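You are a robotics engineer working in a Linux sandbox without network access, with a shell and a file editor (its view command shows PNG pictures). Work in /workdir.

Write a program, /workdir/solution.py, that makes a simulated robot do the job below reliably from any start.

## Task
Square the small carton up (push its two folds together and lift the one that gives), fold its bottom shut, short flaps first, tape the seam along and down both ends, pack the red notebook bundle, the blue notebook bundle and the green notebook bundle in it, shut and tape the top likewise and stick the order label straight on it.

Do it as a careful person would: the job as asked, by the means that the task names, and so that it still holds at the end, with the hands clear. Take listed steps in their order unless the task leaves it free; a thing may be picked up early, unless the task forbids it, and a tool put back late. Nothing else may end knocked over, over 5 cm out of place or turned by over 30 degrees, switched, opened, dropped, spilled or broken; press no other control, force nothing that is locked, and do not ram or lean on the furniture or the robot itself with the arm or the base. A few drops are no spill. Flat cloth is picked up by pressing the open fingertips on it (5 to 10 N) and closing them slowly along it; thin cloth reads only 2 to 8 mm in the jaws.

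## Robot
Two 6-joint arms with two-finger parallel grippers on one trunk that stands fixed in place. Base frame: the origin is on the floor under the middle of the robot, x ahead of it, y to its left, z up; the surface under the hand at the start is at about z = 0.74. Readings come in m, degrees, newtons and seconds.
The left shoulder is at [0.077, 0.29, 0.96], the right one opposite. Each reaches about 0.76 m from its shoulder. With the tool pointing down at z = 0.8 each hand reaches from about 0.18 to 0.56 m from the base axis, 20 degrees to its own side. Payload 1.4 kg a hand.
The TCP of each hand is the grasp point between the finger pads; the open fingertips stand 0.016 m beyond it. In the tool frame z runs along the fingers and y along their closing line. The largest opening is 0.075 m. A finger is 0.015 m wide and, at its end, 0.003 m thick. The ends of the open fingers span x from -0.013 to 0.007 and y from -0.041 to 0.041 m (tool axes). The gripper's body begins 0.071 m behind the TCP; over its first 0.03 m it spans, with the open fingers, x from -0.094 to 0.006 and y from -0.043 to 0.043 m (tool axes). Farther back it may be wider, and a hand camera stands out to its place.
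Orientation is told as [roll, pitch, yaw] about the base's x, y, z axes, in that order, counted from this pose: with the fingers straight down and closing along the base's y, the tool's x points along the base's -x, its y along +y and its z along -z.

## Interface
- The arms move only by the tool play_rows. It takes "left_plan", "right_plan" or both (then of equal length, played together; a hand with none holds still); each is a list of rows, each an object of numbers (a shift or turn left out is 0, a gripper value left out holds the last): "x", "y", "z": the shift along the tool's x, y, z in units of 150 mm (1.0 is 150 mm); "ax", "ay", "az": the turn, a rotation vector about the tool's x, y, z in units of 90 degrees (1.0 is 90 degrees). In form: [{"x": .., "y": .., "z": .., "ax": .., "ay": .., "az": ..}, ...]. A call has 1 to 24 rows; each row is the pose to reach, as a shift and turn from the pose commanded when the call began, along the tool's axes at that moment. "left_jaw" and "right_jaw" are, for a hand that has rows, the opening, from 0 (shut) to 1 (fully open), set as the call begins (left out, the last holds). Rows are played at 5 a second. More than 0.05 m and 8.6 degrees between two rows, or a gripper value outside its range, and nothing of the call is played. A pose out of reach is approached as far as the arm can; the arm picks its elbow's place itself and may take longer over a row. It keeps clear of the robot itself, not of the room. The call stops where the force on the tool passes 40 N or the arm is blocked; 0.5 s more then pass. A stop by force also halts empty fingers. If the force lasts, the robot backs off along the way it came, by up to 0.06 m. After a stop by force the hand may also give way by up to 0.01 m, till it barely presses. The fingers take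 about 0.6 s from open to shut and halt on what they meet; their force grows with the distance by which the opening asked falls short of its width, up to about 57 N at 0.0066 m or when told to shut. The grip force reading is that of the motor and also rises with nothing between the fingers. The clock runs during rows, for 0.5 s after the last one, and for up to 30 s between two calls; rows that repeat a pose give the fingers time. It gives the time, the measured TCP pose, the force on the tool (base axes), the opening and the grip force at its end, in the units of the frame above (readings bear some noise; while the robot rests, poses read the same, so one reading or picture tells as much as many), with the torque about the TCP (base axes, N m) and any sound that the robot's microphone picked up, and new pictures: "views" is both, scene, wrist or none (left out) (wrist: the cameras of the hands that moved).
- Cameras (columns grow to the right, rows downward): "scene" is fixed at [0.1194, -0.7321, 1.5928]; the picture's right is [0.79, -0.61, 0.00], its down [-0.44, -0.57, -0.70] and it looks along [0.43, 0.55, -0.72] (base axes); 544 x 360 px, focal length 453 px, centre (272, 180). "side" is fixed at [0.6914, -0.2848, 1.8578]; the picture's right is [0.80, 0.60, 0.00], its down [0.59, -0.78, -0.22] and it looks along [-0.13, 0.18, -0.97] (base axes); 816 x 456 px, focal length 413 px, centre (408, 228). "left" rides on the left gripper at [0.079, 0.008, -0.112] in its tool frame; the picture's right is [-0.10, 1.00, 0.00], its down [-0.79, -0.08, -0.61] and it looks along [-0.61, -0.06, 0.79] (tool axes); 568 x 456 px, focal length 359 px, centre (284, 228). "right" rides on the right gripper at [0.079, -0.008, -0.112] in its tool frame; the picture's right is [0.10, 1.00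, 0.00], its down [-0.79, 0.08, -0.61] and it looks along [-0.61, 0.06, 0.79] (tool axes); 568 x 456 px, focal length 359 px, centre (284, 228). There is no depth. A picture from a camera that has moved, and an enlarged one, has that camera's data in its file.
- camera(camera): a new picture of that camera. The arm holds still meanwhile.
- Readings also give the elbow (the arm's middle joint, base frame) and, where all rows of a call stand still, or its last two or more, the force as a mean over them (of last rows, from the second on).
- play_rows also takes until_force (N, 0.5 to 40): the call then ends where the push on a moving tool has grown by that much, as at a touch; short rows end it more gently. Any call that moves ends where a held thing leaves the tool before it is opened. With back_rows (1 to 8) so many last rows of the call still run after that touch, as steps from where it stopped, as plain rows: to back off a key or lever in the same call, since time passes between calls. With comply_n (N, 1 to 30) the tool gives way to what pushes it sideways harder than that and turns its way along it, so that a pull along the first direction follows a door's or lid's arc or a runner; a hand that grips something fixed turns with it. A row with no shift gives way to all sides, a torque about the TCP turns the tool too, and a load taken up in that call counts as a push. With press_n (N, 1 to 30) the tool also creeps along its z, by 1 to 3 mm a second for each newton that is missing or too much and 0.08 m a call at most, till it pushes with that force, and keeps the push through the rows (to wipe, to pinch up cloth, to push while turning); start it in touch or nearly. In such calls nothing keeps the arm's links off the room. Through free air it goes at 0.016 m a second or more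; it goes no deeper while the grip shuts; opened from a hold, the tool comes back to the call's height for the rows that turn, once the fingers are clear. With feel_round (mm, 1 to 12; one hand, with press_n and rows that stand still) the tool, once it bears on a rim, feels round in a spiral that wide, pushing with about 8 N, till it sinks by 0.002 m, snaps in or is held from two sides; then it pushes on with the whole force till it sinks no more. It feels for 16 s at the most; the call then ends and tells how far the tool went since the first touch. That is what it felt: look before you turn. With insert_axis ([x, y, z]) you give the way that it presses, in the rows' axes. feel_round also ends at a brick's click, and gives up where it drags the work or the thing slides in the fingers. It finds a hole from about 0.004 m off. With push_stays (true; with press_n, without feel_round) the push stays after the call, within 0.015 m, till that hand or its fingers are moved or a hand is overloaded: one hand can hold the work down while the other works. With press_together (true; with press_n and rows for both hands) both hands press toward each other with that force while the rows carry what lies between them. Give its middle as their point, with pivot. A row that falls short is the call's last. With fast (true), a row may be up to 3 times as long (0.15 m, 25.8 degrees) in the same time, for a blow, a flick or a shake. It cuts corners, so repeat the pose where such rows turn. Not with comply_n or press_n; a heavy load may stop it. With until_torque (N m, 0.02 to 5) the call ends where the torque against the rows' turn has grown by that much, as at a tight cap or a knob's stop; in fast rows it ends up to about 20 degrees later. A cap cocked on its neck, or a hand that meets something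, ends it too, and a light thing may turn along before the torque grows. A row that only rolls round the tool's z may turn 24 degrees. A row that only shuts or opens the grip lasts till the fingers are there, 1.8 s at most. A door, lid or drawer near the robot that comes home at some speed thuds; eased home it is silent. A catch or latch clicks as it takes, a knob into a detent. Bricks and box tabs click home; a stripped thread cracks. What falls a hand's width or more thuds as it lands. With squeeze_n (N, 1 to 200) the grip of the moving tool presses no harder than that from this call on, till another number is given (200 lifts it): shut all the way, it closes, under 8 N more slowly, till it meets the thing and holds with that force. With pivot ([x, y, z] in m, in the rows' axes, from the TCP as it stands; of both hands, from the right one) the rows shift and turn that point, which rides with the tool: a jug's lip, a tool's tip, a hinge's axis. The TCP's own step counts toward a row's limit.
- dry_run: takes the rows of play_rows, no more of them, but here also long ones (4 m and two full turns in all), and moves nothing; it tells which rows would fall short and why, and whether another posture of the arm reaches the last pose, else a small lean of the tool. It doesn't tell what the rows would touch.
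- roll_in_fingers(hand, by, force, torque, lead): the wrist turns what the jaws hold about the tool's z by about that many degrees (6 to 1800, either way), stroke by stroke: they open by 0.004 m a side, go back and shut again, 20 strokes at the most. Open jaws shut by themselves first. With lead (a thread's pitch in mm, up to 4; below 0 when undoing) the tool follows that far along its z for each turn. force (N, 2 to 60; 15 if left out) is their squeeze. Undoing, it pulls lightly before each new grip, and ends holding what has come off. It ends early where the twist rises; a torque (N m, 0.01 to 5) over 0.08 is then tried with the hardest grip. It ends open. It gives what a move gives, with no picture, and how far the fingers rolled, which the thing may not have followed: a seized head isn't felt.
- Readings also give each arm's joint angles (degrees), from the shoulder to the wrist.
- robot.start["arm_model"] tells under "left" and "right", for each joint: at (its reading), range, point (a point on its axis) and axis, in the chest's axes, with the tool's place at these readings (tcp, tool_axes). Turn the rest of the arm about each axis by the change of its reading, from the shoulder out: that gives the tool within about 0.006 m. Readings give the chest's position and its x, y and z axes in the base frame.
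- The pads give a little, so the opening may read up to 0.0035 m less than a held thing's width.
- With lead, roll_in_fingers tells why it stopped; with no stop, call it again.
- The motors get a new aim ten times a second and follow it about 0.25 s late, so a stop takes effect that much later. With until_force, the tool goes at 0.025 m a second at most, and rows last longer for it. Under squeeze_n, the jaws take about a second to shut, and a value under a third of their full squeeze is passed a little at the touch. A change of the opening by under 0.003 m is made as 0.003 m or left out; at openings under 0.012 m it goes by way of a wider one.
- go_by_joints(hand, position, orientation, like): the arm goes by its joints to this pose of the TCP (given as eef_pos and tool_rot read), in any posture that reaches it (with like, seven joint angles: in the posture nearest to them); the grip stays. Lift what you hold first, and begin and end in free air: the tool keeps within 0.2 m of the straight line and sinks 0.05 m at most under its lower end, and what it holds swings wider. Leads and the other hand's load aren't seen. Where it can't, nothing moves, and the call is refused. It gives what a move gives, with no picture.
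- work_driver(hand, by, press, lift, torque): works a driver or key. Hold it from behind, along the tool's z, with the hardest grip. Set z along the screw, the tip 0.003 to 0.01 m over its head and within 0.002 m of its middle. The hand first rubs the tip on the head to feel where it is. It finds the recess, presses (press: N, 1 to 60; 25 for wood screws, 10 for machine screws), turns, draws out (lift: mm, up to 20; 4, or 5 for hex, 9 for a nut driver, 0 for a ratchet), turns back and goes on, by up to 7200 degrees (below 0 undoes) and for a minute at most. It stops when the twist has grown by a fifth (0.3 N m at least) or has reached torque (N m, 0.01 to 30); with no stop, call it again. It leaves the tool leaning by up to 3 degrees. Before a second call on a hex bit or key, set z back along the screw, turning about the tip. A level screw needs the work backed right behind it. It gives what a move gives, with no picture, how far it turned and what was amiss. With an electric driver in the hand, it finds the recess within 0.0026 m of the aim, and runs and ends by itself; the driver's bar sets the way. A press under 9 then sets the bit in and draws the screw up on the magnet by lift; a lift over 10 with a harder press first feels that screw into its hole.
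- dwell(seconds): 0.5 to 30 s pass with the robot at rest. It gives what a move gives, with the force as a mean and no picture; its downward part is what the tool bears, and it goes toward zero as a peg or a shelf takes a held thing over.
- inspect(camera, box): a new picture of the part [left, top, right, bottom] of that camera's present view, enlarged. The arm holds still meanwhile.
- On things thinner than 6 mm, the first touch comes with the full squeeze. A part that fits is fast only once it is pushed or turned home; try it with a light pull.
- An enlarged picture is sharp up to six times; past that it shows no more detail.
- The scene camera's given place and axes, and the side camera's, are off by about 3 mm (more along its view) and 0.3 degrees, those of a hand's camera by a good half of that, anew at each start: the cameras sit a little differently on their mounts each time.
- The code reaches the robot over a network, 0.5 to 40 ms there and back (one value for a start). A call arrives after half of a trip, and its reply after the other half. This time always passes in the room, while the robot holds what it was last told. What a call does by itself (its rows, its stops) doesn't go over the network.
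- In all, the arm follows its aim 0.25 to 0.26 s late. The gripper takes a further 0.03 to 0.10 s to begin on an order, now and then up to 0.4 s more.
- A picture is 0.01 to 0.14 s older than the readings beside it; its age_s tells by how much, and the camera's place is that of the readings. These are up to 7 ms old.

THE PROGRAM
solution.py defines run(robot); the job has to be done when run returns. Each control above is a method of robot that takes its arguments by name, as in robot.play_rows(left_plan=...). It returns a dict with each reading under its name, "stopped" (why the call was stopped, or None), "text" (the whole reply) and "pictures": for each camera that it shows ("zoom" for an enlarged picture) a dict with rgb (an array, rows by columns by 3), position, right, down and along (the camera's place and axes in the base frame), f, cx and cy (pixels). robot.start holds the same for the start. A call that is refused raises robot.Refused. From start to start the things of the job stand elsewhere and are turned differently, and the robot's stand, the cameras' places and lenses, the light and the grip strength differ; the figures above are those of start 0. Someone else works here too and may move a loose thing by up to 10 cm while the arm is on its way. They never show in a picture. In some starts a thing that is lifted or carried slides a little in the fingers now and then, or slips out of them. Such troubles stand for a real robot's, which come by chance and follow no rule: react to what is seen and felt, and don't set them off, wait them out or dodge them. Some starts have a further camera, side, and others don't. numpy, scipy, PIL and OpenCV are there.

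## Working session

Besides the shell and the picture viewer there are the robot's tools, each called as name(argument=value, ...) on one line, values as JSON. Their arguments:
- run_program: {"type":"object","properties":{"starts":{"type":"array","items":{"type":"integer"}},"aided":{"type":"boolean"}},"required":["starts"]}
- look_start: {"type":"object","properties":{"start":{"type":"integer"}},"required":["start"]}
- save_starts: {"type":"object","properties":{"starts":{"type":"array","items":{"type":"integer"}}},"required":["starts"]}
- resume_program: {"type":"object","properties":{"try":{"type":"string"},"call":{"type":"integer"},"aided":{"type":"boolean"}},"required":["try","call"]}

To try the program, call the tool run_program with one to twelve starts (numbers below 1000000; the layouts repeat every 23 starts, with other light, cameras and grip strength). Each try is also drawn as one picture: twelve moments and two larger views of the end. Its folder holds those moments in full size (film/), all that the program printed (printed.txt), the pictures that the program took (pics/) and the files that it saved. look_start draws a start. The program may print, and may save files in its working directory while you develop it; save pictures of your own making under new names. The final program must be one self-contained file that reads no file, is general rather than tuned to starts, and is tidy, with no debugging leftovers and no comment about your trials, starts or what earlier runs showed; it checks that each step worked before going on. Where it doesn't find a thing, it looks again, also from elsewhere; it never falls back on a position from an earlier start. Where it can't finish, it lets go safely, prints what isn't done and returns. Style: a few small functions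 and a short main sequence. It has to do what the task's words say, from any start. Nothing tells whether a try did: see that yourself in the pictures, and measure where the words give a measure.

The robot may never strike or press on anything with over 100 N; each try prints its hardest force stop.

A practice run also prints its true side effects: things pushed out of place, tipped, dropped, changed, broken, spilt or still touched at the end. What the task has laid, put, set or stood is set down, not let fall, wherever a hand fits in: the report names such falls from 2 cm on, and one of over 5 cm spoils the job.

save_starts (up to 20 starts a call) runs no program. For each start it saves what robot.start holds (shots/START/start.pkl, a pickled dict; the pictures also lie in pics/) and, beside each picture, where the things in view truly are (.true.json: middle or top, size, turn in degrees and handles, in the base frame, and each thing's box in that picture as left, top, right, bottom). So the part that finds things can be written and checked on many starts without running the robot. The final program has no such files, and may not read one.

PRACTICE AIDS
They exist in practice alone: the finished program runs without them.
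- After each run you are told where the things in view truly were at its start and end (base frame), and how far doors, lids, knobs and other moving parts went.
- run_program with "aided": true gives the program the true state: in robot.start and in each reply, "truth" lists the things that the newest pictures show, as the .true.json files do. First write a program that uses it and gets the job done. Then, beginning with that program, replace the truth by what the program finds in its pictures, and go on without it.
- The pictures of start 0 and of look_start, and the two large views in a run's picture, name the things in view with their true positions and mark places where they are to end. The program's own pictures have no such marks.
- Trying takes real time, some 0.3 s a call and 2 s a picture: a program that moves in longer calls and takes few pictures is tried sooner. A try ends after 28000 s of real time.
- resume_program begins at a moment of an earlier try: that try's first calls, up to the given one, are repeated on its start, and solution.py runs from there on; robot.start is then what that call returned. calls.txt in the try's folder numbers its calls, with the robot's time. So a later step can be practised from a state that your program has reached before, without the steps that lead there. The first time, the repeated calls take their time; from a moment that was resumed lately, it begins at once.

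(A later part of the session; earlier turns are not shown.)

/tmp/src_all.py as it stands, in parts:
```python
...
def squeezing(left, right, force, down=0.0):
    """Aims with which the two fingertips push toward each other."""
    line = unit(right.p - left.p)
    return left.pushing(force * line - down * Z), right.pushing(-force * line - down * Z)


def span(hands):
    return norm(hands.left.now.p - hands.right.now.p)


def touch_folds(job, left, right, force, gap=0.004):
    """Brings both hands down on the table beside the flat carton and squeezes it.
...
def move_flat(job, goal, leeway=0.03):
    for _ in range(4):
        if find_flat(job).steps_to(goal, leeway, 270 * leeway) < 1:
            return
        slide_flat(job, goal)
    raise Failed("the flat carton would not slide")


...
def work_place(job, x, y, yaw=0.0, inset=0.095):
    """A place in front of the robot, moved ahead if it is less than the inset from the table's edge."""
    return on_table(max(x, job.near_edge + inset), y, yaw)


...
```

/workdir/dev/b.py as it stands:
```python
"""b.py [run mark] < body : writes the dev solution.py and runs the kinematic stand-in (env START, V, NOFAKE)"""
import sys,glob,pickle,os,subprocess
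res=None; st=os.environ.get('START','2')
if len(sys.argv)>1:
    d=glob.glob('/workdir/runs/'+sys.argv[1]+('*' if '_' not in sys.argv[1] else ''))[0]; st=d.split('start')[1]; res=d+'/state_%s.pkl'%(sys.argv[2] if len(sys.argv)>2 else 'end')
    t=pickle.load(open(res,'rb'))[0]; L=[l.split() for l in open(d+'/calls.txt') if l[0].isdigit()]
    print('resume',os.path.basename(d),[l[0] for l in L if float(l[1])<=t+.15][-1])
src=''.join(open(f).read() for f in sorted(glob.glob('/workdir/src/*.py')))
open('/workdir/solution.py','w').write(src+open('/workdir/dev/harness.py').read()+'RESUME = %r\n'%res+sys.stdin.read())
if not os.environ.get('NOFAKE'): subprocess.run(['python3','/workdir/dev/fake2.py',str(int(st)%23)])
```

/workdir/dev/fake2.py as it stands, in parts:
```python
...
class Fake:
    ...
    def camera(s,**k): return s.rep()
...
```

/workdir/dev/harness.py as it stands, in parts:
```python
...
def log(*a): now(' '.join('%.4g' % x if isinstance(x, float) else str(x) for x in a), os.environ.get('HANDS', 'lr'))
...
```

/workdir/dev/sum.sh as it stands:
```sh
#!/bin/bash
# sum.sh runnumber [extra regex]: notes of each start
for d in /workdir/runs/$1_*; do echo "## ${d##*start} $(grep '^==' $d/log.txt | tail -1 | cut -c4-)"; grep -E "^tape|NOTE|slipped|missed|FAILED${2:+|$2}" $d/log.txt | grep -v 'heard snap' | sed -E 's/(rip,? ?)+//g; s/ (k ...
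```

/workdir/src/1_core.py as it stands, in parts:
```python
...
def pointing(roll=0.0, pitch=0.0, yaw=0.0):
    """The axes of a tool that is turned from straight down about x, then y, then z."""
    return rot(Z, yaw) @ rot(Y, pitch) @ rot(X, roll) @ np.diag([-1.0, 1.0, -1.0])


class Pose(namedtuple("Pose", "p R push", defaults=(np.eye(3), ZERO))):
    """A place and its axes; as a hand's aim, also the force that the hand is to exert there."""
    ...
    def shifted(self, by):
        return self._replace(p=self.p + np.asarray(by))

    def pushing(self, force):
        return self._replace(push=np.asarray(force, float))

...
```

run_program(starts=[202,145,146,147,148,149,150,151,152,153], aided=true)

```text
start 202: the program ran to its end; ended at 1084 s after 685 calls; force stops 0; side effects: none; picture: runs/097_start202/film.png
truly, at the start (base frame, m): small carton middle [0.37, -0.079, 0.742], turned -97.0 degrees; notebook bundle middle [0.525, 0.337, 0.786], turned -83.0 degrees; small carton inside top [0.32, -0.073, 0.823], turned -97.0 degrees; notebook bundle middle [0.405, 0.162, 0.786], turned -46.0 degrees; notebook bundle middle [0.361, 0.326, 0.786], turned -76.0 degrees; order label middle [0.625, 0.206, 0.815], turned -98.0 degrees; small carton left bottom flap middle [0.281, -0.038, 0.748], turned to 0.0 degrees (shut 90.0, open 0.0); small carton front bottom flap middle [0.274, -0.068, 0.742], turned to 0.0 degrees (shut 90.0, open 0.0); small carton left wall middle [0.373, -0.049, 0.748], turned to 2.0 degrees (shut 90.0, open 0.0); small carton back bottom flap middle [0.255, -0.227, 0.751], turned to 0.0 degrees (shut 90.0, open 0.0); small carton back wall middle [0.351, -0.238, 0.751], turned to 178.0 degrees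 (shut 90.0, open 0.0); small carton left top flap middle [0.465, -0.06, 0.748], turned to 0.0 degrees (shut 90.0, open 0.0); small carton right bottom flap middle [0.256, -0.257, 0.745], turned to -0.0 degrees (shut 90.0, open 0.0); small carton front top flap middle [0.465, -0.09, 0.742], turned to 0.0 degrees (shut 90.0, open 0.0); small carton right wall middle [0.347, -0.268, 0.745], turned to 2.0 degrees (shut 90.0, open 0.0); small carton back top flap middle [0.447, -0.249, 0.751], turned to 0.0 degrees (shut 90.0, open 0.0)
truly, at the end (base frame, m): small carton middle [0.494, -0.22, 0.797], turned -79.0 degrees; notebook bundle middle [0.42, -0.286, 0.793], turned -81.0 degrees; small carton inside top [0.414, -0.235, 0.748], turned -79.0 degrees; notebook bundle middle [0.406, -0.234, 0.79], turned -81.0 degrees; notebook bundle middle [0.395, -0.184, 0.793], turned -81.0 degrees; order label middle [0.441, -0.231, 0.855], turned -170.0 degrees; small carton right top flap middle [0.427, -0.308, 0.849], turned to 89.9 degrees (shut 90.0, open 0.0); small carton back top flap middle [0.374, -0.247, 0.853], turned to 90.2 degrees (shut 90.0, open 0.0); small carton right wall middle [0.435, -0.347, 0.797], turned to 88.3 degrees (shut 90.0, open 0.0); small carton back wall middle [0.334, -0.255, 0.797], turned to 91.7 degrees (shut 90.0, open 0.0); small carton front top flap middle [0.454, -0.227, 0.853], turned to 90.2 degrees (shut 90.0, open 0.0); small carton left top flap middle [0.402, -0.167, 0.849], turned to 89.9 degrees (shut 90.0, open 0.0); red tape gun middle [0.535, -0.421, 0.769], turned 12.0 degrees; small carton back bottom flap middle [0.374, -0.247, 0.742], turned to 90.0 degrees (shut 90.0, open 0.0); small carton front bottom flap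 middle [0.454, -0.227, 0.742], turned to 90.0 degrees (shut 90.0, open 0.0); small carton left wall middle [0.393, -0.128, 0.797], turned to 88.3 degrees (shut 90.0, open 0.0)
truly, parts that move: small carton left bottom flap turns from 90 (shut) to 0 (open) degrees: 0 at the start, 0 to 117.9 on the way, 89.7 at the end; small carton front bottom flap turns from 90 (shut) to 0 (open) degrees: 0 at the start, 0 to 90.3 on the way, 90 at the end; small carton left wall turns from 90 (shut) to 0 (open) degrees: 2 at the start, 2 to 135 on the way, 88.3 at the end; small carton back bottom flap turns from 90 (shut) to 0 (open) degrees: 0 at the start, 0 to 90.3 on the way, 90 at the end; small carton back wall turns from 90 (shut) to 0 (open) degrees: 178 at the start, 45 to 178 on the way, 91.7 at the end; small carton left top flap turns from 90 (shut) to 0 (open) degrees: 0 at the start, -0.5 to 95.5 on the way, 89.9 at the end; small carton right bottom flap turns from 90 (shut) to 0 (open) degrees: -0 at the start, -0 to 119.9 on the way, 89.7 at the end; small carton front top flap turns from 90 (shut) to 0 (open) degrees: 0 at the start, -0.9 to 90.3 on the way, 90.2 at the end

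start 145: the program ran to its end; ended at 1074 s after 694 calls; force stops 0; side effects: none; picture: runs/097_start145/film.png
truly, at the start (base frame, m): small carton middle [0.489, -0.076, 0.742], turned -89.0 degrees; notebook bundle middle [0.475, 0.105, 0.786], turned -87.0 degrees; small carton inside top [0.439, -0.077, 0.823], turned -89.0 degrees; notebook bundle middle [0.399, 0.255, 0.786], turned -104.0 degrees; notebook bundle middle [0.488, 0.391, 0.786], turned 44.0 degrees; order label middle [0.672, 0.199, 0.815], turned -95.0 degrees; small carton left bottom flap middle [0.396, -0.047, 0.748], turned to 0.0 degrees (shut 90.0, open 0.0); small carton front bottom flap middle [0.392, -0.077, 0.742], turned to 0.0 degrees (shut 90.0, open 0.0); small carton back bottom flap middle [0.395, -0.237, 0.751], turned to 0.0 degrees (shut 90.0, open 0.0); small carton left wall middle [0.488, -0.046, 0.748], turned to 2.0 degrees (shut 90.0, open 0.0); small carton back wall middle [0.491, -0.236, 0.751], turned to 178.0 degrees (shut 90.0, open 0.0); small carton left top flap middle [0.581, -0.044, 0.748], turned to 0.0 degrees (shut 90.0, open 0.0); small carton front top flap middle [0.585, -0.074, 0.742], turned to 0.0 degrees (shut 90.0, open 0.0); small carton back top flap middle [0.588, -0.234, 0.751], turned to 0.0 degrees (shut 90.0, open 0.0)
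truly, at the end (base frame, m): small carton middle [0.492, -0.224, 0.797], turned -79.0 degrees; notebook bundle middle [0.418, -0.293, 0.793], turned -81.0 degrees; small carton inside top [0.411, -0.24, 0.748], turned -79.0 degrees; notebook bundle middle [0.407, -0.242, 0.79], turned -77.0 degrees; notebook bundle middle [0.398, -0.186, 0.793], turned 101.0 degrees; order label middle [0.444, -0.239, 0.855], turned -169.0 degrees; small carton right top flap middle [0.425, -0.312, 0.849], turned to 89.9 degrees (shut 90.0, open 0.0); small carton back top flap middle [0.372, -0.252, 0.853], turned to 90.2 degrees (shut 90.0, open 0.0); small carton right wall middle [0.434, -0.352, 0.797], turned to 88.4 degrees (shut 90.0, open 0.0); small carton back wall middle [0.332, -0.261, 0.797], turned to 91.6 degrees (shut 90.0, open 0.0); small carton front top flap middle [0.452, -0.232, 0.853], turned to 90.2 degrees (shut 90.0, open 0.0); small carton left top flap middle [0.399, -0.172, 0.849], turned to 89.9 degrees (shut 90.0, open 0.0); small carton back bottom flap middle [0.372, -0.252, 0.742], turned to 90.0 degrees (shut 90.0, open 0.0); red tape gun middle [0.567, -0.43, 0.769], turned 9.0 degrees; small carton front bottom flap middle [0.452, -0.232, 0.742], turned to 90.0 degrees (shut 90.0, open 0.0); small carton left wall middle [0.39, -0.133, 0.797], turned to 88.4 degrees (shut 90.0, open 0.0)
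truly, parts that move: small carton left bottom flap turns from 90 (shut) to 0 (open) degrees: 0 at the start, 0 to 117.2 on the way, 89.7 at the end; small carton front bottom flap turns from 90 (shut) to 0 (open) degrees: 0 at the start, 0 to 90.3 on the way, 90 at the end; small carton back bottom flap turns from 90 (shut) to 0 (open) degrees: 0 at the start, 0 to 90.3 on the way, 90 at the end; small carton left wall turns from 90 (shut) to 0 (open) degrees: 2 at the start, 2 to 135 on the way, 88.4 at the end; small carton back wall turns from 90 (shut) to 0 (open) degrees: 178 at the start, 45 to 178 on the way, 91.6 at the end; small carton left top flap turns from 90 (shut) to 0 (open) degrees: 0 at the start, -0.6 to 95.6 on the way, 89.9 at the end; small carton front top flap turns from 90 (shut) to 0 (open) degrees: 0 at the start, -0.8 to 90.3 on the way, 90.2 at the end; small carton back top flap turns from 90 (shut) to 0 (open) degrees: 0 at the start, -5.1 to 90.3 on the way, 90.2 at the end

start 146: the program ran to its end; ended at 1052 s after 683 calls; force stops 0; side effects: none; picture: runs/097_start146/film.png
truly, at the start (base frame, m): small carton middle [0.432, -0.101, 0.742], turned -98.0 degrees; notebook bundle middle [0.52, 0.082, 0.786], turned 98.0 degrees; small carton inside top [0.383, -0.094, 0.823], turned -98.0 degrees; notebook bundle middle [0.449, 0.367, 0.786], turned 124.0 degrees; notebook bundle middle [0.48, 0.21, 0.786], turned -33.0 degrees; order label middle [0.661, 0.195, 0.815], turned -80.0 degrees; small carton left bottom flap middle [0.344, -0.059, 0.748], turned to 0.0 degrees (shut 90.0, open 0.0); small carton front bottom flap middle [0.337, -0.088, 0.742], turned to 0.0 degrees (shut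 90.0, open 0.0); small carton left wall middle [0.436, -0.071, 0.748], turned to 2.0 degrees (shut 90.0, open 0.0); small carton back bottom flap middle [0.315, -0.247, 0.751], turned to 0.0 degrees (shut 90.0, open 0.0); small carton right bottom flap middle [0.315, -0.277, 0.745], turned to -0.0 degrees (shut 90.0, open 0.0); small carton back wall middle [0.41, -0.26, 0.751], turned to 178.0 degrees (shut 90.0, open 0.0); small carton left top flap middle [0.528, -0.084, 0.748], turned to 0.0 degrees (shut 90.0, open 0.0); small carton front top flap middle [0.527, -0.114, 0.742], turned to 0.0 degrees (shut 90.0, open 0.0); small carton right wall middle [0.406, -0.29, 0.745], turned to 2.0 degrees (shut 90.0, open 0.0); small carton back top flap middle [0.506, -0.273, 0.751], turned to 0.0 degrees (shut 90.0, open 0.0)
truly, at the end (base frame, m): small carton middle [0.489, -0.225, 0.797], turned -78.0 degrees; notebook bundle middle [0.422, -0.295, 0.793], turned 102.0 degrees; small carton inside top [0.41, -0.243, 0.748], turned -78.0 degrees; notebook bundle middle [0.407, -0.24, 0.79], turned 101.0 degrees; notebook bundle middle [0.391, -0.19, 0.793], turned -78.0 degrees; order label middle [0.434, -0.238, 0.855], turned -167.0 degrees; small carton right top flap middle [0.424, -0.314, 0.849], turned to 89.8 degrees (shut 90.0, open 0.0); small carton back top flap middle [0.37, -0.255, 0.853], turned to 90.0 degrees (shut 90.0, open 0.0); small carton right wall middle [0.433, -0.354, 0.797], turned to 88.4 degrees (shut 90.0, open 0.0); small carton back wall middle [0.33, -0.264, 0.797], turned to 91.6 degrees (shut 90.0, open 0.0); small carton front top flap middle [0.45, -0.234, 0.853], turned to 90.0 degrees (shut 90.0, open 0.0); small carton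 left top flap middle [0.396, -0.175, 0.849], turned to 89.8 degrees (shut 90.0, open 0.0); small carton back bottom flap middle [0.37, -0.255, 0.742], turned to 90.0 degrees (shut 90.0, open 0.0); red tape gun middle [0.542, -0.514, 0.769], turned -7.0 degrees; small carton front bottom flap middle [0.45, -0.234, 0.742], turned to 90.0 degrees (shut 90.0, open 0.0); small carton left wall middle [0.386, -0.135, 0.797], turned to 88.4 degrees (shut 90.0, open 0.0)
truly, parts that move: small carton left bottom flap turns from 90 (shut) to 0 (open) degrees: 0 at the start, 0 to 116.7 on the way, 89.7 at the end; small carton front bottom flap turns from 90 (shut) to 0 (open) degrees: 0 at the start, 0 to 90.3 on the way, 90 at the end; small carton left wall turns from 90 (shut) to 0 (open) degrees: 2 at the start, 2 to 135 on the way, 88.4 at the end; small carton back bottom flap turns from 90 (shut) to 0 (open) degrees: 0 at the start, 0 to 90.3 on the way, 90 at the end; small carton right bottom flap turns from 90 (shut) to 0 (open) degrees: -0 at the start, -0.2 to 116.1 on the way, 89.7 at the end; small carton back wall turns from 90 (shut) to 0 (open) degrees: 178 at the start, 45 to 178 on the way, 91.6 at the end; small carton left top flap turns from 90 (shut) to 0 (open) degrees: 0 at the start, -0.1 to 95.6 on the way, 89.8 at the end; small carton front top flap turns from 90 (shut) to 0 (open) degrees: 0 at the start, -0.8 to 90.3 on the way, 90 at the end

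start 147: the program ran to its end; ended at 1163 s after 751 calls; force stops 0; side effects: none; picture: runs/097_start147/film.png
truly, at the start (base frame, m): small carton middle [0.466, -0.25, 0.742], turned -96.0 degrees; notebook bundle middle [0.414, -0.061, 0.786], turned 62.0 degrees; small carton inside top [0.416, -0.245, 0.823], turned -96.0 degrees; notebook bundle middle [0.405, 0.032, 0.786], turned -90.0 degrees; notebook bundle middle [0.529, 0.142, 0.786], turned 141.0 degrees; order label middle [0.619, -0.046, 0.815], turned -78.0 degrees; small carton left bottom flap middle [0.377, -0.211, 0.748], turned to 0.0 degrees (shut 90.0, open 0.0); small carton front bottom flap middle [0.37, -0.241, 0.742], turned to 0.0 degrees (shut 90.0, open 0.0); small carton left wall middle [0.469, -0.22, 0.748], turned to 2.0 degrees (shut 90.0, open 0.0); small carton back bottom flap middle [0.354, -0.4, 0.751], turned to 0.0 degrees (shut 90.0, open 0.0); small carton right bottom flap middle [0.355, -0.43, 0.745], turned to -0.0 degrees (shut 90.0, open 0.0); small carton back wall middle [0.45, -0.409, 0.751], turned to 178.0 degrees (shut 90.0, open 0.0); small carton left top flap middle [0.561, -0.229, 0.748], turned to 0.0 degrees (shut 90.0, open 0.0); small carton front top flap middle [0.562, -0.259, 0.742], turned to 0.0 degrees (shut 90.0, open 0.0); small carton right wall middle [0.447, -0.439, 0.745], turned to 2.0 degrees (shut 90.0, open 0.0); small carton back top flap middle [0.546, -0.418, 0.751], turned to 0.0 degrees (shut 90.0, open 0.0)
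truly, at the end (base frame, m): small carton middle [0.489, -0.329, 0.797], turned -73.0 degrees; notebook bundle middle [0.426, -0.405, 0.793], turned 106.0 degrees; small carton inside top [0.411, -0.352, 0.748], turned -73.0 degrees; notebook bundle middle [0.404, -0.354, 0.79], turned -72.0 degrees; notebook bundle middle [0.389, -0.304, 0.793], turned 105.0 degrees; order label middle [0.443, -0.342, 0.855], turned -165.0 degrees; small carton back top flap middle [0.373, -0.368, 0.853], turned to 90.1 degrees (shut 90.0, open 0.0); small carton right top flap middle [0.431, -0.423, 0.849], turned to 89.9 degrees (shut 90.0, open 0.0); small carton front top flap middle [0.45, -0.34, 0.853], turned to 90.1 degrees (shut 90.0, open 0.0); small carton back wall middle [0.334, -0.38, 0.797], turned to 91.6 degrees (shut 90.0, open 0.0); small carton left top flap middle [0.392, -0.286, 0.849], turned to 89.9 degrees (shut 90.0, open 0.0); small carton right wall middle [0.443, -0.461, 0.797], turned to 88.4 degrees (shut 90.0, open 0.0); small carton back bottom flap middle [0.373, -0.368, 0.742], turned to 90.0 degrees (shut 90.0, open 0.0); small carton left wall middle [0.379, -0.247, 0.797], turned to 88.4 degrees (shut 90.0, open 0.0); small carton front bottom flap middle [0.45, -0.34, 0.742], turned to 90.0 degrees (shut 90.0, open 0.0); small carton left bottom flap middle [0.392, -0.286, 0.745], turned to 89.7 degrees (shut 90.0, open 0.0)
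truly, parts that move: small carton left bottom flap turns from 90 (shut) to 0 (open) degrees: 0 at the start, 0 to 114.8 on the way, 89.7 at the end; small carton front bottom flap turns from 90 (shut) to 0 (open) degrees: 0 at the start, 0 to 90.3 on the way, 90 at the end; small carton left wall turns from 90 (shut) to 0 (open) degrees: 2 at the start, 2 to 135 on the way, 88.4 at the end; small carton back bottom flap turns from 90 (shut) to 0 (open) degrees: 0 at the start, -1.2 to 90.3 on the way, 90 at the end; small carton right bottom flap turns from 90 (shut) to 0 (open) degrees: -0 at the start, -0.2 to 114.9 on the way, 89.7 at the end; small carton back wall turns from 90 (shut) to 0 (open) degrees: 178 at the start, 45 to 178 on the way, 91.6 at the end; small carton left top flap turns from 90 (shut) to 0 (open) degrees: 0 at the start, -0.4 to 95.5 on the way, 89.9 at the end; small carton front top flap turns from 90 (shut) to 0 (open) degrees: 0 at the start, -0.2 to 90.3 on the way, 90.1 at the end

start 148: the program ran to its end; ended at 1118 s after 711 calls; force stops 0; side effects: none; picture: runs/097_start148/film.png
truly, at the start (base frame, m): small carton middle [0.405, -0.08, 0.742], turned -93.0 degrees; notebook bundle middle [0.444, 0.116, 0.786], turned -144.0 degrees; small carton inside top [0.355, -0.078, 0.823], turned -93.0 degrees; notebook bundle middle [0.373, 0.278, 0.786], turned 148.0 degrees; notebook bundle middle [0.512, 0.34, 0.786], turned 164.0 degrees; order label middle [0.628, 0.189, 0.815], turned -105.0 degrees; small carton left bottom flap middle [0.314, -0.045, 0.748], turned to 0.0 degrees (shut 90.0, open 0.0); small carton front bottom flap middle [0.309, -0.075, 0.742], turned to 0.0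 degrees (shut 90.0, open 0.0); small carton left wall middle [0.406, -0.05, 0.748], turned to 2.0 degrees (shut 90.0, open 0.0); small carton back bottom flap middle [0.301, -0.235, 0.751], turned to 0.0 degrees (shut 90.0, open 0.0); small carton right bottom flap middle [0.304, -0.265, 0.745], turned to -0.0 degrees (shut 90.0, open 0.0); small carton back wall middle [0.397, -0.24, 0.751], turned to 178.0 degrees (shut 90.0, open 0.0); small carton left top flap middle [0.499, -0.054, 0.748], turned to 0.0 degrees (shut 90.0, open 0.0); small carton front top flap middle [0.501, -0.084, 0.742], turned to 0.0 degrees (shut 90.0, open 0.0); small carton right wall middle [0.396, -0.27, 0.745], turned to 2.0 degrees (shut 90.0, open 0.0); small carton back top flap middle [0.494, -0.244, 0.751], turned to 0.0 degrees (shut 90.0, open 0.0)
truly, at the end (base frame, m): small carton middle [0.49, -0.227, 0.797], turned -79.0 degrees; notebook bundle middle [0.415, -0.293, 0.793], turned -80.0 degrees; small carton inside top [0.41, -0.243, 0.748], turned -79.0 degrees; notebook bundle middle [0.404, -0.24, 0.79], turned 101.0 degrees; notebook bundle middle [0.393, -0.187, 0.793], turned 101.0 degrees; order label middle [0.439, -0.234, 0.855], turned -169.0 degrees; small carton right top flap middle [0.423, -0.315, 0.849], turned to 89.9 degrees (shut 90.0, open 0.0); small carton back top flap middle [0.37, -0.256, 0.853], turned to 90.2 degrees (shut 90.0, open 0.0); small carton right wall middle [0.432, -0.355, 0.797], turned to 88.3 degrees (shut 90.0, open 0.0); small carton back wall middle [0.33, -0.263, 0.797], turned to 91.7 degrees (shut 90.0, open 0.0); small carton front top flap middle [0.45, -0.235, 0.853], turned to 90.2 degrees (shut 90.0, open 0.0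); small carton left top flap middle [0.397, -0.175, 0.849], turned to 89.9 degrees (shut 90.0, open 0.0); small carton back bottom flap middle [0.37, -0.256, 0.742], turned to 90.0 degrees (shut 90.0, open 0.0); red tape gun middle [0.547, -0.454, 0.769], turned 9.0 degrees; small carton front bottom flap middle [0.45, -0.235, 0.742], turned to 90.0 degrees (shut 90.0, open 0.0); small carton left wall middle [0.388, -0.136, 0.797], turned to 88.3 degrees (shut 90.0, open 0.0)
truly, parts that move: small carton left bottom flap turns from 90 (shut) to 0 (open) degrees: 0 at the start, -0.1 to 115.5 on the way, 89.7 at the end; small carton front bottom flap turns from 90 (shut) to 0 (open) degrees: 0 at the start, 0 to 90.3 on the way, 90 at the end; small carton left wall turns from 90 (shut) to 0 (open) degrees: 2 at the start, 2 to 135 on the way, 88.3 at the end; small carton back bottom flap turns from 90 (shut) to 0 (open) degrees: 0 at the start, 0 to 90.3 on the way, 90 at the end; small carton right bottom flap turns from 90 (shut) to 0 (open) degrees: -0 at the start, -0 to 115.1 on the way, 89.7 at the end; small carton back wall turns from 90 (shut) to 0 (open) degrees: 178 at the start, 45 to 178 on the way, 91.7 at the end; small carton left top flap turns from 90 (shut) to 0 (open) degrees: 0 at the start, -1.5 to 95.8 on the way, 89.9 at the end; small carton front top flap turns from 90 (shut) to 0 (open) degrees: 0 at the start, -1.4 to 90.3 on the way, 90.2 at the end

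start 149: the program ran to its end; ended at 1043 s after 657 calls; force stops 0; side effects: none; picture: runs/097_start149/film.png
truly, at the start (base frame, m): small carton middle [0.381, -0.064, 0.742], turned -76.0 degrees; notebook bundle middle [0.402, 0.173, 0.786], turned 180.0 degrees; small carton inside top [0.333, -0.076, 0.823], turned -76.0 degrees; notebook bundle middle [0.354, 0.381, 0.786], turned -167.0 degrees; notebook bundle middle [0.509, 0.359, 0.786], turned -87.0 degrees; order label middle [0.538, 0.211, 0.815], turned -115.0 degrees; small carton left bottom flap middle [0.284, -0.058, 0.748], turned to 0.0 degrees (shut 90.0, open 0.0); small carton front bottom flap middle [0.287, -0.088, 0.742], turned to 0.0 degrees (shut 90.0, open 0.0); small carton left wall middle [0.373, -0.035, 0.748], turned to 2.0 degrees (shut 90.0, open 0.0); small carton left top flap middle [0.463, -0.012, 0.748], turned to 0.0 degrees (shut 90.0, open 0.0); small carton front top flap middle [0.474, -0.041, 0.742], turned to 0.0 degrees (shut 90.0, open 0.0); small carton back bottom flap middle [0.326, -0.243, 0.751], turned to 0.0 degrees (shut 90.0, open 0.0); small carton back wall middle [0.42, -0.219, 0.751], turned to 178.0 degrees (shut 90.0, open 0.0); label feeder middle [0.562, 0.2, 0.777], turned -115.0 degrees; small carton right wall middle [0.427, -0.249, 0.745], turned to 2.0 degrees (shut 90.0, open 0.0); small carton back top flap middle [0.513, -0.196, 0.751], turned to 0.0 degrees (shut 90.0, open 0.0)
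truly, at the end (base frame, m): small carton middle [0.496, -0.224, 0.797], turned -79.0 degrees; notebook bundle middle [0.421, -0.292, 0.793], turned -80.0 degrees; small carton inside top [0.416, -0.24, 0.748], turned -79.0 degrees; notebook bundle middle [0.41, -0.242, 0.79], turned 103.0 degrees; notebook bundle middle [0.396, -0.189, 0.793], turned -80.0 degrees; order label middle [0.446, -0.235, 0.855], turned -170.0 degrees; small carton right top flap middle [0.429, -0.312, 0.849], turned to 89.8 degrees (shut 90.0, open 0.0); small carton back top flap middle [0.376, -0.252, 0.853], turned to 90.1 degrees (shut 90.0, open 0.0); small carton right wall middle [0.437, -0.352, 0.797], turned to 88.4 degrees (shut 90.0, open 0.0); small carton back wall middle [0.336, -0.26, 0.797], turned to 91.6 degrees (shut 90.0, open 0.0); small carton front top flap middle [0.456, -0.232, 0.853], turned to 90.1 degrees (shut 90.0, open 0.0); red tape gun middle [0.468, -0.488, 0.769], turned 12.0 degrees; small carton left top flap middle [0.403, -0.172, 0.849], turned to 89.8 degrees (shut 90.0, open 0.0); label feeder middle [0.562, 0.2, 0.777], turned -115.0 degrees; small carton back bottom flap middle [0.376, -0.252, 0.742], turned to 90.0 degrees (shut 90.0, open 0.0); small carton front bottom flap middle [0.456, -0.232, 0.742], turned to 90.0 degrees (shut 90.0, open 0.0)
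truly, parts that move: small carton left bottom flap turns from 90 (shut) to 0 (open) degrees: 0 at the start, -0.7 to 115.3 on the way, 89.7 at the end; small carton front bottom flap turns from 90 (shut) to 0 (open) degrees: 0 at the start, 0 to 90.3 on the way, 90 at the end; small carton left wall turns from 90 (shut) to 0 (open) degrees: 2 at the start, 2 to 135 on the way, 88.4 at the end; small carton left top flap turns from 90 (shut) to 0 (open) degrees: 0 at the start, -0.1 to 95.5 on the way, 89.8 at the end; small carton front top flap turns from 90 (shut) to 0 (open) degrees: 0 at the start, -0.1 to 90.3 on the way, 90.1 at the end; small carton back bottom flap turns from 90 (shut) to 0 (open) degrees: 0 at the start, 0 to 90.3 on the way, 90 at the end; small carton back wall turns from 90 (shut) to 0 (open) degrees: 178 at the start, 45 to 178 on the way, 91.6 at the end; small carton right wall turns from 90 (shut) to 0 (open) degrees: 2 at the start, 2 to 135 on the way, 88.4 at the end

start 150: the program ran to its end; ended at 1121 s after 718 calls; force stops 0; side effects: none; picture: runs/097_start150/film.png
truly, at the start (base frame, m): notebook bundle middle [0.382, 0.005, 0.786], turned -102.0 degrees; small carton inside top [0.487, -0.179, 0.823], turned -89.0 degrees; notebook bundle middle [0.506, 0.082, 0.786], turned -162.0 degrees; notebook bundle middle [0.45, 0.294, 0.786], turned -147.0 degrees; order label middle [0.637, 0.086, 0.815], turned -83.0 degrees; small carton left bottom flap middle [0.443, -0.15, 0.748], turned to 0.0 degrees (shut 90.0, open 0.0); small carton front bottom flap middle [0.44, -0.18, 0.742], turned to 0.0 degrees (shut 90.0, open 0.0); small carton left wall middle [0.536, -0.148, 0.748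], turned to 2.0 degrees (shut 90.0, open 0.0); small carton back bottom flap middle [0.442, -0.34, 0.751], turned to 0.0 degrees (shut 90.0, open 0.0); small carton right bottom flap middle [0.447, -0.37, 0.745], turned to -0.0 degrees (shut 90.0, open 0.0); label feeder middle [0.662, 0.089, 0.777], turned -83.0 degrees
truly, at the end (base frame, m): small carton middle [0.489, -0.226, 0.797], turned -77.0 degrees; notebook bundle middle [0.421, -0.296, 0.793], turned -78.0 degrees; notebook bundle middle [0.403, -0.245, 0.79], turned -75.0 degrees; notebook bundle middle [0.393, -0.19, 0.793], turned -77.0 degrees; order label middle [0.442, -0.236, 0.855], turned -167.0 degrees; small carton right top flap middle [0.425, -0.316, 0.849], turned to 89.9 degrees (shut 90.0, open 0.0); small carton back top flap middle [0.37, -0.258, 0.853], turned to 90.2 degrees (shut 90.0, open 0.0); small carton right wall middle [0.435, -0.356, 0.797], turned to 88.3 degrees (shut 90.0, open 0.0); small carton back wall middle [0.331, -0.267, 0.797], turned to 91.7 degrees (shut 90.0, open 0.0); small carton front top flap middle [0.45, -0.235, 0.853], turned to 90.2 degrees (shut 90.0, open 0.0); small carton left top flap middle [0.395, -0.177, 0.849], turned to 89.9 degrees (shut 90.0, open 0.0); small carton back bottom flap middle [0.37, -0.258, 0.742], turned to 90.0 degrees (shut 90.0, open 0.0); red tape gun middle [0.542, -0.575, 0.769], turned 26.0 degrees; small carton front bottom flap middle [0.45, -0.235, 0.742], turned to 90.0 degrees (shut 90.0, open 0.0); small carton left wall middle [0.385, -0.137, 0.797], turned to 88.3 degrees (shut 90.0, open 0.0); small carton left bottom flap middle [0.395, -0.177, 0.745], turned to 89.7 degrees (shut 90.0, open 0.0)
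truly, parts that move: small carton left bottom flap turns from 90 (shut) to 0 (open) degrees: 0 at the start, -0.2 to 116.8 on the way, 89.7 at the end; small carton front bottom flap turns from 90 (shut) to 0 (open) degrees: 0 at the start, 0 to 90.3 on the way, 90 at the end; small carton left wall turns from 90 (shut) to 0 (open) degrees: 2 at the start, 2 to 135 on the way, 88.3 at the end; small carton back bottom flap turns from 90 (shut) to 0 (open) degrees: 0 at the start, 0 to 90.3 on the way, 90 at the end; small carton right bottom flap turns from 90 (shut) to 0 (open) degrees: -0 at the start, -0.1 to 118.5 on the way, 89.7 at the end; small carton back wall turns from 90 (shut) to 0 (open) degrees: 178 at the start, 45 to 178 on the way, 91.7 at the end; small carton right wall turns from 90 (shut) to 0 (open) degrees: 2 at the start, 2 to 135 on the way, 88.3 at the end; small carton back top flap turns from 90 (shut) to 0 (open) degrees: 0 at the start, -4.9 to 90.3 on the way, 90.2 at the end

start 151: the program ran to its end; ended at 1087 s after 704 calls; force stops 0; side effects: none; picture: runs/097_start151/film.png
truly, at the start (base frame, m): notebook bundle middle [0.404, -0.04, 0.786], turned 101.0 degrees; small carton inside top [0.517, -0.233, 0.823], turned -118.0 degrees; notebook bundle middle [0.381, 0.168, 0.786], turned 29.0 degrees; notebook bundle middle [0.56, 0.165, 0.786], turned 116.0 degrees; order label middle [0.586, -0.006, 0.815], turned -63.0 degrees; small carton back bottom flap middle [0.401, -0.352, 0.751], turned to 0.0 degrees (shut 90.0, open 0.0); small carton front bottom flap middle [0.476, -0.211, 0.742], turned to 0.0 degrees (shut 90.0, open 0.0); small carton left bottom flap middle [0.493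, -0.186, 0.748], turned to 0.0 degrees (shut 90.0, open 0.0); small carton back wall middle [0.486, -0.397, 0.751], turned to 178.0 degrees (shut 90.0, open 0.0); small carton left wall middle [0.575, -0.229, 0.748], turned to 2.0 degrees (shut 90.0, open 0.0); label feeder middle [0.61, 0.005, 0.777], turned -63.0 degrees; small carton back top flap middle [0.571, -0.442, 0.751], turned to 0.0 degrees (shut 90.0, open 0.0); small carton left top flap middle [0.657, -0.273, 0.748], turned to 0.0 degrees (shut 90.0, open 0.0); small carton front top flap middle [0.646, -0.301, 0.742], turned to 0.0 degrees (shut 90.0, open 0.0); parts bin middle [0.27, 0.54, 1.093], turned 0.0 degrees
truly, at the end (base frame, m): small carton middle [0.491, -0.319, 0.797], turned -78.0 degrees; notebook bundle middle [0.419, -0.389, 0.793], turned 102.0 degrees; notebook bundle middle [0.398, -0.282, 0.793], turned 102.0 degrees; order label middle [0.448, -0.333, 0.855], turned -168.0 degrees; small carton back top flap middle [0.371, -0.348, 0.853], turned to 90.2 degrees (shut 90.0, open 0.0); small carton right top flap middle [0.425, -0.408, 0.849], turned to 89.9 degrees (shut 90.0, open 0.0); small carton front top flap middle [0.451, -0.327, 0.853], turned to 90.2 degrees (shut 90.0, open 0.0); small carton back wall middle [0.331, -0.357, 0.797], turned to 91.6 degrees (shut 90.0, open 0.0); small carton right wall middle [0.434, -0.447, 0.797], turned to 88.4 degrees (shut 90.0, open 0.0); small carton left top flap middle [0.398, -0.268, 0.849], turned to 89.9 degrees (shut 90.0, open 0.0); small carton back bottom flap middle [0.371, -0.348, 0.742], turned to 90.0 degrees (shut 90.0, open 0.0); small carton left wall middle [0.388, -0.228, 0.797], turned to 88.4 degrees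 (shut 90.0, open 0.0); parts bin middle [0.27, 0.54, 1.093], turned 0.0 degrees; small carton front bottom flap middle [0.451, -0.327, 0.742], turned to 90.0 degrees (shut 90.0, open 0.0); small carton left bottom flap middle [0.398, -0.268, 0.745], turned to 89.7 degrees (shut 90.0, open 0.0); red tape gun middle [0.567, -0.598, 0.769], turned 10.0 degrees
truly, parts that move: small carton back bottom flap turns from 90 (shut) to 0 (open) degrees: 0 at the start, -1 to 90.3 on the way, 90 at the end; small carton front bottom flap turns from 90 (shut) to 0 (open) degrees: 0 at the start, -1 to 90.3 on the way, 90 at the end; small carton left bottom flap turns from 90 (shut) to 0 (open) degrees: 0 at the start, 0 to 117.6 on the way, 89.7 at the end; small carton back wall turns from 90 (shut) to 0 (open) degrees: 178 at the start, 45 to 178 on the way, 91.6 at the end; small carton left wall turns from 90 (shut) to 0 (open) degrees: 2 at the start, 2 to 135 on the way, 88.4 at the end; small carton back top flap turns from 90 (shut) to 0 (open) degrees: 0 at the start, -4.2 to 90.3 on the way, 90.2 at the end; small carton left top flap turns from 90 (shut) to 0 (open) degrees: 0 at the start, -0.4 to 95.7 on the way, 89.9 at the end; small carton front top flap turns from 90 (shut) to 0 (open) degrees: 0 at the start, -1.5 to 90.3 on the way, 90.2 at the end

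start 152: the program ran to its end; ended at 1169 s after 758 calls; force stops 0; side effects: none; picture: runs/097_start152/film.png
truly, at the start (base frame, m): small carton middle [0.506, -0.133, 0.742], turned -69.0 degrees; notebook bundle middle [0.481, 0.057, 0.786], turned -80.0 degrees; small carton inside top [0.46, -0.15, 0.823], turned -69.0 degrees; notebook bundle middle [0.51, 0.154, 0.786], turned -96.0 degrees; notebook bundle middle [0.504, 0.302, 0.786], turned 67.0 degrees; order label middle [0.777, 0.134, 0.815], turned -112.0 degrees; small carton left bottom flap middle [0.409, -0.137, 0.748], turned to 0.0 degrees (shut 90.0, open 0.0); small carton front bottom flap middle [0.416, -0.167, 0.742], turned to 0.0 degrees (shut 90.0, open 0.0); small carton left wall middle [0.495, -0.104, 0.748], turned to 2.0 degrees (shut 90.0, open 0.0); small carton back bottom flap middle [0.473, -0.316, 0.751], turned to 0.0 degrees (shut 90.0, open 0.0); small carton left top flap middle [0.582, -0.072, 0.748], turned to 0.0 degrees (shut 90.0, open 0.0); small carton front top flap middle [0.596, -0.098, 0.742], turned to 0.0 degrees (shut 90.0, open 0.0); small carton back wall middle [0.563, -0.282, 0.751], turned to 178.0 degrees (shut 90.0, open 0.0); small carton back top flap middle [0.653, -0.248, 0.751], turned to 0.0 degrees (shut 90.0, open 0.0)
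truly, at the end (base frame, m): small carton middle [0.546, -0.222, 0.797], turned -72.0 degrees; notebook bundle middle [0.487, -0.303, 0.793], turned -74.0 degrees; small carton inside top [0.468, -0.246, 0.748], turned -72.0 degrees; notebook bundle middle [0.465, -0.249, 0.79], turned -72.0 degrees; notebook bundle middle [0.45, -0.197, 0.793], turned 106.0 degrees; order label middle [0.498, -0.248, 0.855], turned -164.0 degrees; small carton back top flap middle [0.43, -0.263, 0.853], turned to 90.2 degrees (shut 90.0, open 0.0); small carton right top flap middle [0.489, -0.317, 0.849], turned to 89.9 degrees (shut 90.0, open 0.0); small carton back wall middle [0.391, -0.275, 0.797], turned to 91.7 degrees (shut 90.0, open 0.0); small carton right wall middle [0.502, -0.355, 0.797], turned to 88.3 degrees (shut 90.0, open 0.0); small carton front top flap middle [0.507, -0.234, 0.853], turned to 90.2 degrees (shut 90.0, open 0.0); small carton left top flap middle [0.448, -0.18, 0.849], turned to 89.9 degrees (shut 90.0, open 0.0); small carton back bottom flap middle [0.43, -0.263, 0.742], turned to 90.0 degrees (shut 90.0, open 0.0); small carton left wall middle [0.435, -0.142, 0.797], turned to 88.3 degrees (shut 90.0, open 0.0); small carton front bottom flap middle [0.507, -0.234, 0.742], turned to 90.0 degrees (shut 90.0, open 0.0); small carton left bottom flap middle [0.448, -0.18, 0.745], turned to 89.7 degrees (shut 90.0, open 0.0)
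truly, parts that move: small carton left bottom flap turns from 90 (shut) to 0 (open) degrees: 0 at the start, 0 to 115.8 on the way, 89.7 at the end; small carton front bottom flap turns from 90 (shut) to 0 (open) degrees: 0 at the start, -0.4 to 90.3 on the way, 90 at the end; small carton left wall turns from 90 (shut) to 0 (open) degrees: 2 at the start, 2 to 135 on the way, 88.3 at the end; small carton back bottom flap turns from 90 (shut) to 0 (open) degrees: 0 at the start, 0 to 90.3 on the way, 90 at the end; small carton left top flap turns from 90 (shut) to 0 (open) degrees: 0 at the start, 0 to 95.6 on the way, 89.9 at the end; small carton front top flap turns from 90 (shut) to 0 (open) degrees: 0 at the start, -1.2 to 90.3 on the way, 90.2 at the end; small carton back wall turns from 90 (shut) to 0 (open) degrees: 178 at the start, 45 to 178 on the way, 91.7 at the end; small carton back top flap turns from 90 (shut) to 0 (open) degrees: 0 at the start, -3.4 to 90.3 on the way, 90.2 at the end

start 153: the program ran to its end; ended at 1263 s after 819 calls; force stops 0; side effects: none; picture: runs/097_start153/film.png
truly, at the start (base frame, m): small carton middle [0.435, -0.195, 0.742], turned -90.0 degrees; notebook bundle middle [0.399, -0.031, 0.786], turned 77.0 degrees; small carton inside top [0.385, -0.195, 0.823], turned -90.0 degrees; notebook bundle middle [0.405, 0.082, 0.786], turned -90.0 degrees; notebook bundle middle [0.377, 0.184, 0.786], turned 104.0 degrees; order label middle [0.59, 0.05, 0.815], turned -90.0 degrees; small carton left bottom flap middle [0.343, -0.165, 0.748], turned to 0.0 degrees (shut 90.0, open 0.0); small carton front bottom flap middle [0.339, -0.195, 0.742], turned to 0.0 degrees (shut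 90.0, open 0.0); small carton left wall middle [0.435, -0.165, 0.748], turned to 2.0 degrees (shut 90.0, open 0.0); small carton back bottom flap middle [0.339, -0.355, 0.751], turned to 0.0 degrees (shut 90.0, open 0.0); small carton left top flap middle [0.527, -0.165, 0.748], turned to 0.0 degrees (shut 90.0, open 0.0); small carton front top flap middle [0.531, -0.195, 0.742], turned to 0.0 degrees (shut 90.0, open 0.0); small carton right bottom flap middle [0.342, -0.385, 0.745], turned to -0.0 degrees (shut 90.0, open 0.0); small carton back wall middle [0.435, -0.355, 0.751], turned to 178.0 degrees (shut 90.0, open 0.0); small carton right wall middle [0.435, -0.385, 0.745], turned to 2.0 degrees (shut 90.0, open 0.0); label feeder middle [0.616, 0.05, 0.777], turned -90.0 degrees
truly, at the end (base frame, m): small carton middle [0.493, -0.222, 0.797], turned -76.0 degrees; notebook bundle middle [0.425, -0.295, 0.793], turned 102.0 degrees; small carton inside top [0.414, -0.241, 0.748], turned -76.0 degrees; notebook bundle middle [0.408, -0.244, 0.79], turned -75.0 degrees; notebook bundle middle [0.397, -0.191, 0.793], turned 103.0 degrees; order label middle [0.446, -0.237, 0.855], turned -166.0 degrees; small carton right top flap middle [0.431, -0.313, 0.849], turned to 89.9 degrees (shut 90.0, open 0.0); small carton back top flap middle [0.375, -0.255, 0.853], turned to 90.2 degrees (shut 90.0, open 0.0); small carton right wall middle [0.441, -0.352, 0.797], turned to 88.5 degrees (shut 90.0, open 0.0); small carton back wall middle [0.335, -0.265, 0.797], turned to 91.5 degrees (shut 90.0, open 0.0); small carton front top flap middle [0.454, -0.231, 0.853], turned to 90.2 degrees (shut 90.0, open 0.0); small carton left top flap middle [0.398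, -0.174, 0.849], turned to 89.9 degrees (shut 90.0, open 0.0); red tape gun middle [0.463, -0.613, 0.769], turned 13.0 degrees; small carton back bottom flap middle [0.375, -0.255, 0.742], turned to 90.0 degrees (shut 90.0, open 0.0); parts bin middle [0.22, 0.59, 1.093], turned 0.0 degrees; small carton front bottom flap middle [0.454, -0.231, 0.742], turned to 90.0 degrees (shut 90.0, open 0.0)
truly, parts that move: small carton left bottom flap turns from 90 (shut) to 0 (open) degrees: 0 at the start, 0 to 115.3 on the way, 89.7 at the end; small carton front bottom flap turns from 90 (shut) to 0 (open) degrees: 0 at the start, 0 to 90.3 on the way, 90 at the end; small carton left wall turns from 90 (shut) to 0 (open) degrees: 2 at the start, 2 to 135 on the way, 88.5 at the end; small carton back bottom flap turns from 90 (shut) to 0 (open) degrees: 0 at the start, 0 to 90.3 on the way, 90 at the end; small carton left top flap turns from 90 (shut) to 0 (open) degrees: 0 at the start, -0.2 to 95.5 on the way, 89.9 at the end; small carton front top flap turns from 90 (shut) to 0 (open) degrees: 0 at the start, -0.3 to 90.3 on the way, 90.2 at the end; small carton right bottom flap turns from 90 (shut) to 0 (open) degrees: -0 at the start, -0.1 to 114.3 on the way, 89.7 at the end; small carton back wall turns from 90 (shut) to 0 (open) degrees: 178 at the start, 45 to 178 on the way, 91.5 at the end
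```

```bash
cd /workdir; W=130 dev/sum.sh 097 '^8 -0.0[1-9]|^seam 0.[0-8]'
```

```text
## 145 11 put_gun_back 1038
tape [34 37 32 29 28 29 29 30 31 32 33 33 33 34 27 24 24] 
tape [18 19 17 19 20 21 23 23 24 26 27 21 19 18 43 38 33] ktf=90 ftf=90
## 146 11 put_gun_back 1017
tape [38 35 36 34 35 34 33 34 33 33 33 39 40 38 24 22 21] 
tape [39 38 37 37 36 36 36 35 36 35 36 25 25 23 47 44 40] ktf=90 ftf=90
## 147 11 put_gun_back 1130
tape [39 36 34 29 29 28 25 24 29 31 33 41 39 38 12 9 12] 
 NOTE 653 left hand out of reach, row 1 (row 1: the arm can't take that pose from this posture; short by 0.0 m and 3.0 degrees)
tape [41 41 39 38 31 28 27 28 26 26 26 16 14 13 22 17 18] ktf=90 ftf=90
## 148 11 put_gun_back 1083
8 -0.02537 [ 0.385 -0.198 0.746]
 NOTE 313 left hand out of reach, row 1 (row 1: the arm can't take that pose from this posture; short by 0.0 m and 3.0 degrees)
tape [34 34 33 33 35 33 34 34 33 36 36 31 29 31 27 25 26] 
tape [35 35 35 33 33 33 35 35 36 37 36 16 15 15 45 31 24] ktf=90 ftf=90
## 149 11 put_gun_back 1010
tape [34 32 31 31 30 32 32 32 35 36 39 32 32 32 28 28 29] 
tape [34 34 33 35 35 35 37 36 35 35 36 19 21 20 45 42 23] ktf=90 ftf=90
## 150 11 put_gun_back 1085
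tape [34 34 36 34 33 32 31 33 31 31 32 34 35 37 19 16 16] 
tape [43 42 38 38 37 37 36 38 36 34 35 27 27 26 27 21 16] snap ktf=90 ftf=90
## 151 11 put_gun_back 1053
tape [34 34 34 32 34 31 31 30 29 19 21 43 41 42 16 15 15] 
tape [29 28 29 29 30 28 27 28 26 26 28 28 26 26 23 20 16] snap ktf=90 ftf=90
## 152 11 put_gun_back 1135
tape [38 37 24 25 24 24 23 24 23 21 21 34 32 33 19 20 18] 
tape [42 42 38 38 31 30 31 30 31 31 31 17 16 17 40 36 35] ktf=90 ftf=90
## 153 11 put_gun_back 1232
8 -0.04292 [ 0.388 -0.183 0.747] (-1.0, 1) l [ 0.366 -0.036 0.754] e[ -4. -26. 13.] F[ 3. -1. -2.] r [ 0.373 -0.385 0.785] e[-5. 3
tape [35 32 32 33 32 30 29 30 30 32 34 40 40 41 16 14 14] 
 NOTE 853 stopped in row 13 (right the held thing left the tool; the commanded pose is now the measured one stopped in row 13 (rig
slipped
tape [ 3 5 8 9 12 12 11 8 5 4 6 0 0 0 0 0 0] ktf=52 ftf=52
 NOTE 1040 heard snap,
tape [34 32 31 30 31 31 33 32 31 31 32 30 29 27 23 20 21] snap ktf=90 ftf=90
## 202 11 put_gun_back 1051
8 -0.02869 [ 0.386 -0.189 0.746] (-4.0, 0) l [ 0.355 -0.037 0.758] e[ -2. -30. 16.] F[ 2. -1. -2.] r [ 0.366 -0.374 0.793] e[-11. 
tape [28 20 22 21 20 20 21 20 20 19 23 36 33 34 20 21 21] 
 NOTE 694 heard thud stopped in row 9 (left hand): the held thing left the tool; the commanded pose is now the measured one
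 NOTE 694 stopped in row 9 (left h the held thing left the tool; the commanded pose is now the measured one stopped in row 9 (left
slipped
tape [30 28 29 30 19 21 21 20 21 19 24 30 29 29 38 35 17] ktf=90 ftf=90
```

```bash
cd /workdir && grep -E "^(8|12|16) " runs/097_start{148,153,202}/log.txt | grep -E ":8 " | cut -c15-200; cat > /tmp/body.py <<'E'
def body(job):
    hands=job.hands; move_flat(job,work_place(job, 0.385, -0.22, inset=0.05),.04); flat=job.flat
    go=hands.go
    def go2(*a,**k): r=go(*a,**k); log('  go',span(hands)); return r
    hands.go=go2
    left, right = touch_folds(job, flat @ Pose(np.array([-0.015, 0.207, 0]), pointing(-32, 0, 15)),
                              flat @ Pose(np.array([-0.015, -0.213, 0]), pointing(45, 0, -20)), 6, .008)
    del hands.go
    TAP.camera(camera='left');TAP.camera(camera='right')
    for t in (.2,.4,.6,.8,1):
        lift=.035*t; backing, lifting = squeezing(left, right.shifted(flat.R @ [0, 3.3 * lift ** 2, lift]), 6+2*t,1-t)
        hands.go(backing.pushing(backing.push * (X + Y) - (1+t) * Z), lifting, step=0.006); log(t,span(hands)); TAP.camera(camera='left');TAP.camera(camera='right')
E
NOFAKE=1 python3 dev/b.py 097_start202 slid < /tmp/body.py
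```

```text
148/log.txt:8 -0.02537  [ 0.385 -0.198  0.746] None l [ 0.356 -0.037  0.758] e[ -3. -30.  16.] F[ 1.  0. -2.] r [ 0.366 -0.377  0.791] e[-11.  40.  10.] F[ 0. -1. -2.]
148/log.txt:8 -0.00147  [ 0.382 -0.191  0.76 ] (-2.0, 4) l [0.362 0.005 0.744] e[-10. -10.   1.] F[ 2.  5. -1.] r [ 0.362 -0.385  0.775] e[-0.  7. -5.] F[  2. -11.  -3.]
153/log.txt:8 -0.04292  [ 0.388 -0.183  0.747] (-1.0, 1) l [ 0.366 -0.036  0.754] e[ -4. -26.  13.] F[ 3. -1. -2.] r [ 0.373 -0.385  0.785] e[-5. 35.  4.] F[ 2. -1.  0.]
153/log.txt:8 -0.0008978  [ 0.385 -0.174  0.762] None l [0.367 0.013 0.743] e[ -6. -10.   3.] F[ 4.  6. -1.] r [ 0.371 -0.378  0.777] e[ 2.  8. -4.] F[-0. -7. -1.]
202/log.txt:8 -0.02869  [ 0.386 -0.189  0.746] (-4.0, 0) l [ 0.355 -0.037  0.758] e[ -2. -30.  16.] F[ 2. -1. -2.] r [ 0.366 -0.374  0.793] e[-11.  40.   8.] F[ 4. -5. -4.]
202/log.txt:8 -0.001466  [ 0.386 -0.184  0.76 ] (-2.0, 4) l [0.373 0.007 0.745] e[-7. -7.  2.] F[5. 6. 0.] r [ 0.357 -0.385  0.779] e[ 4.  3. -5.] F[  1. -11.  -1.]
resume 097_start202 115
```

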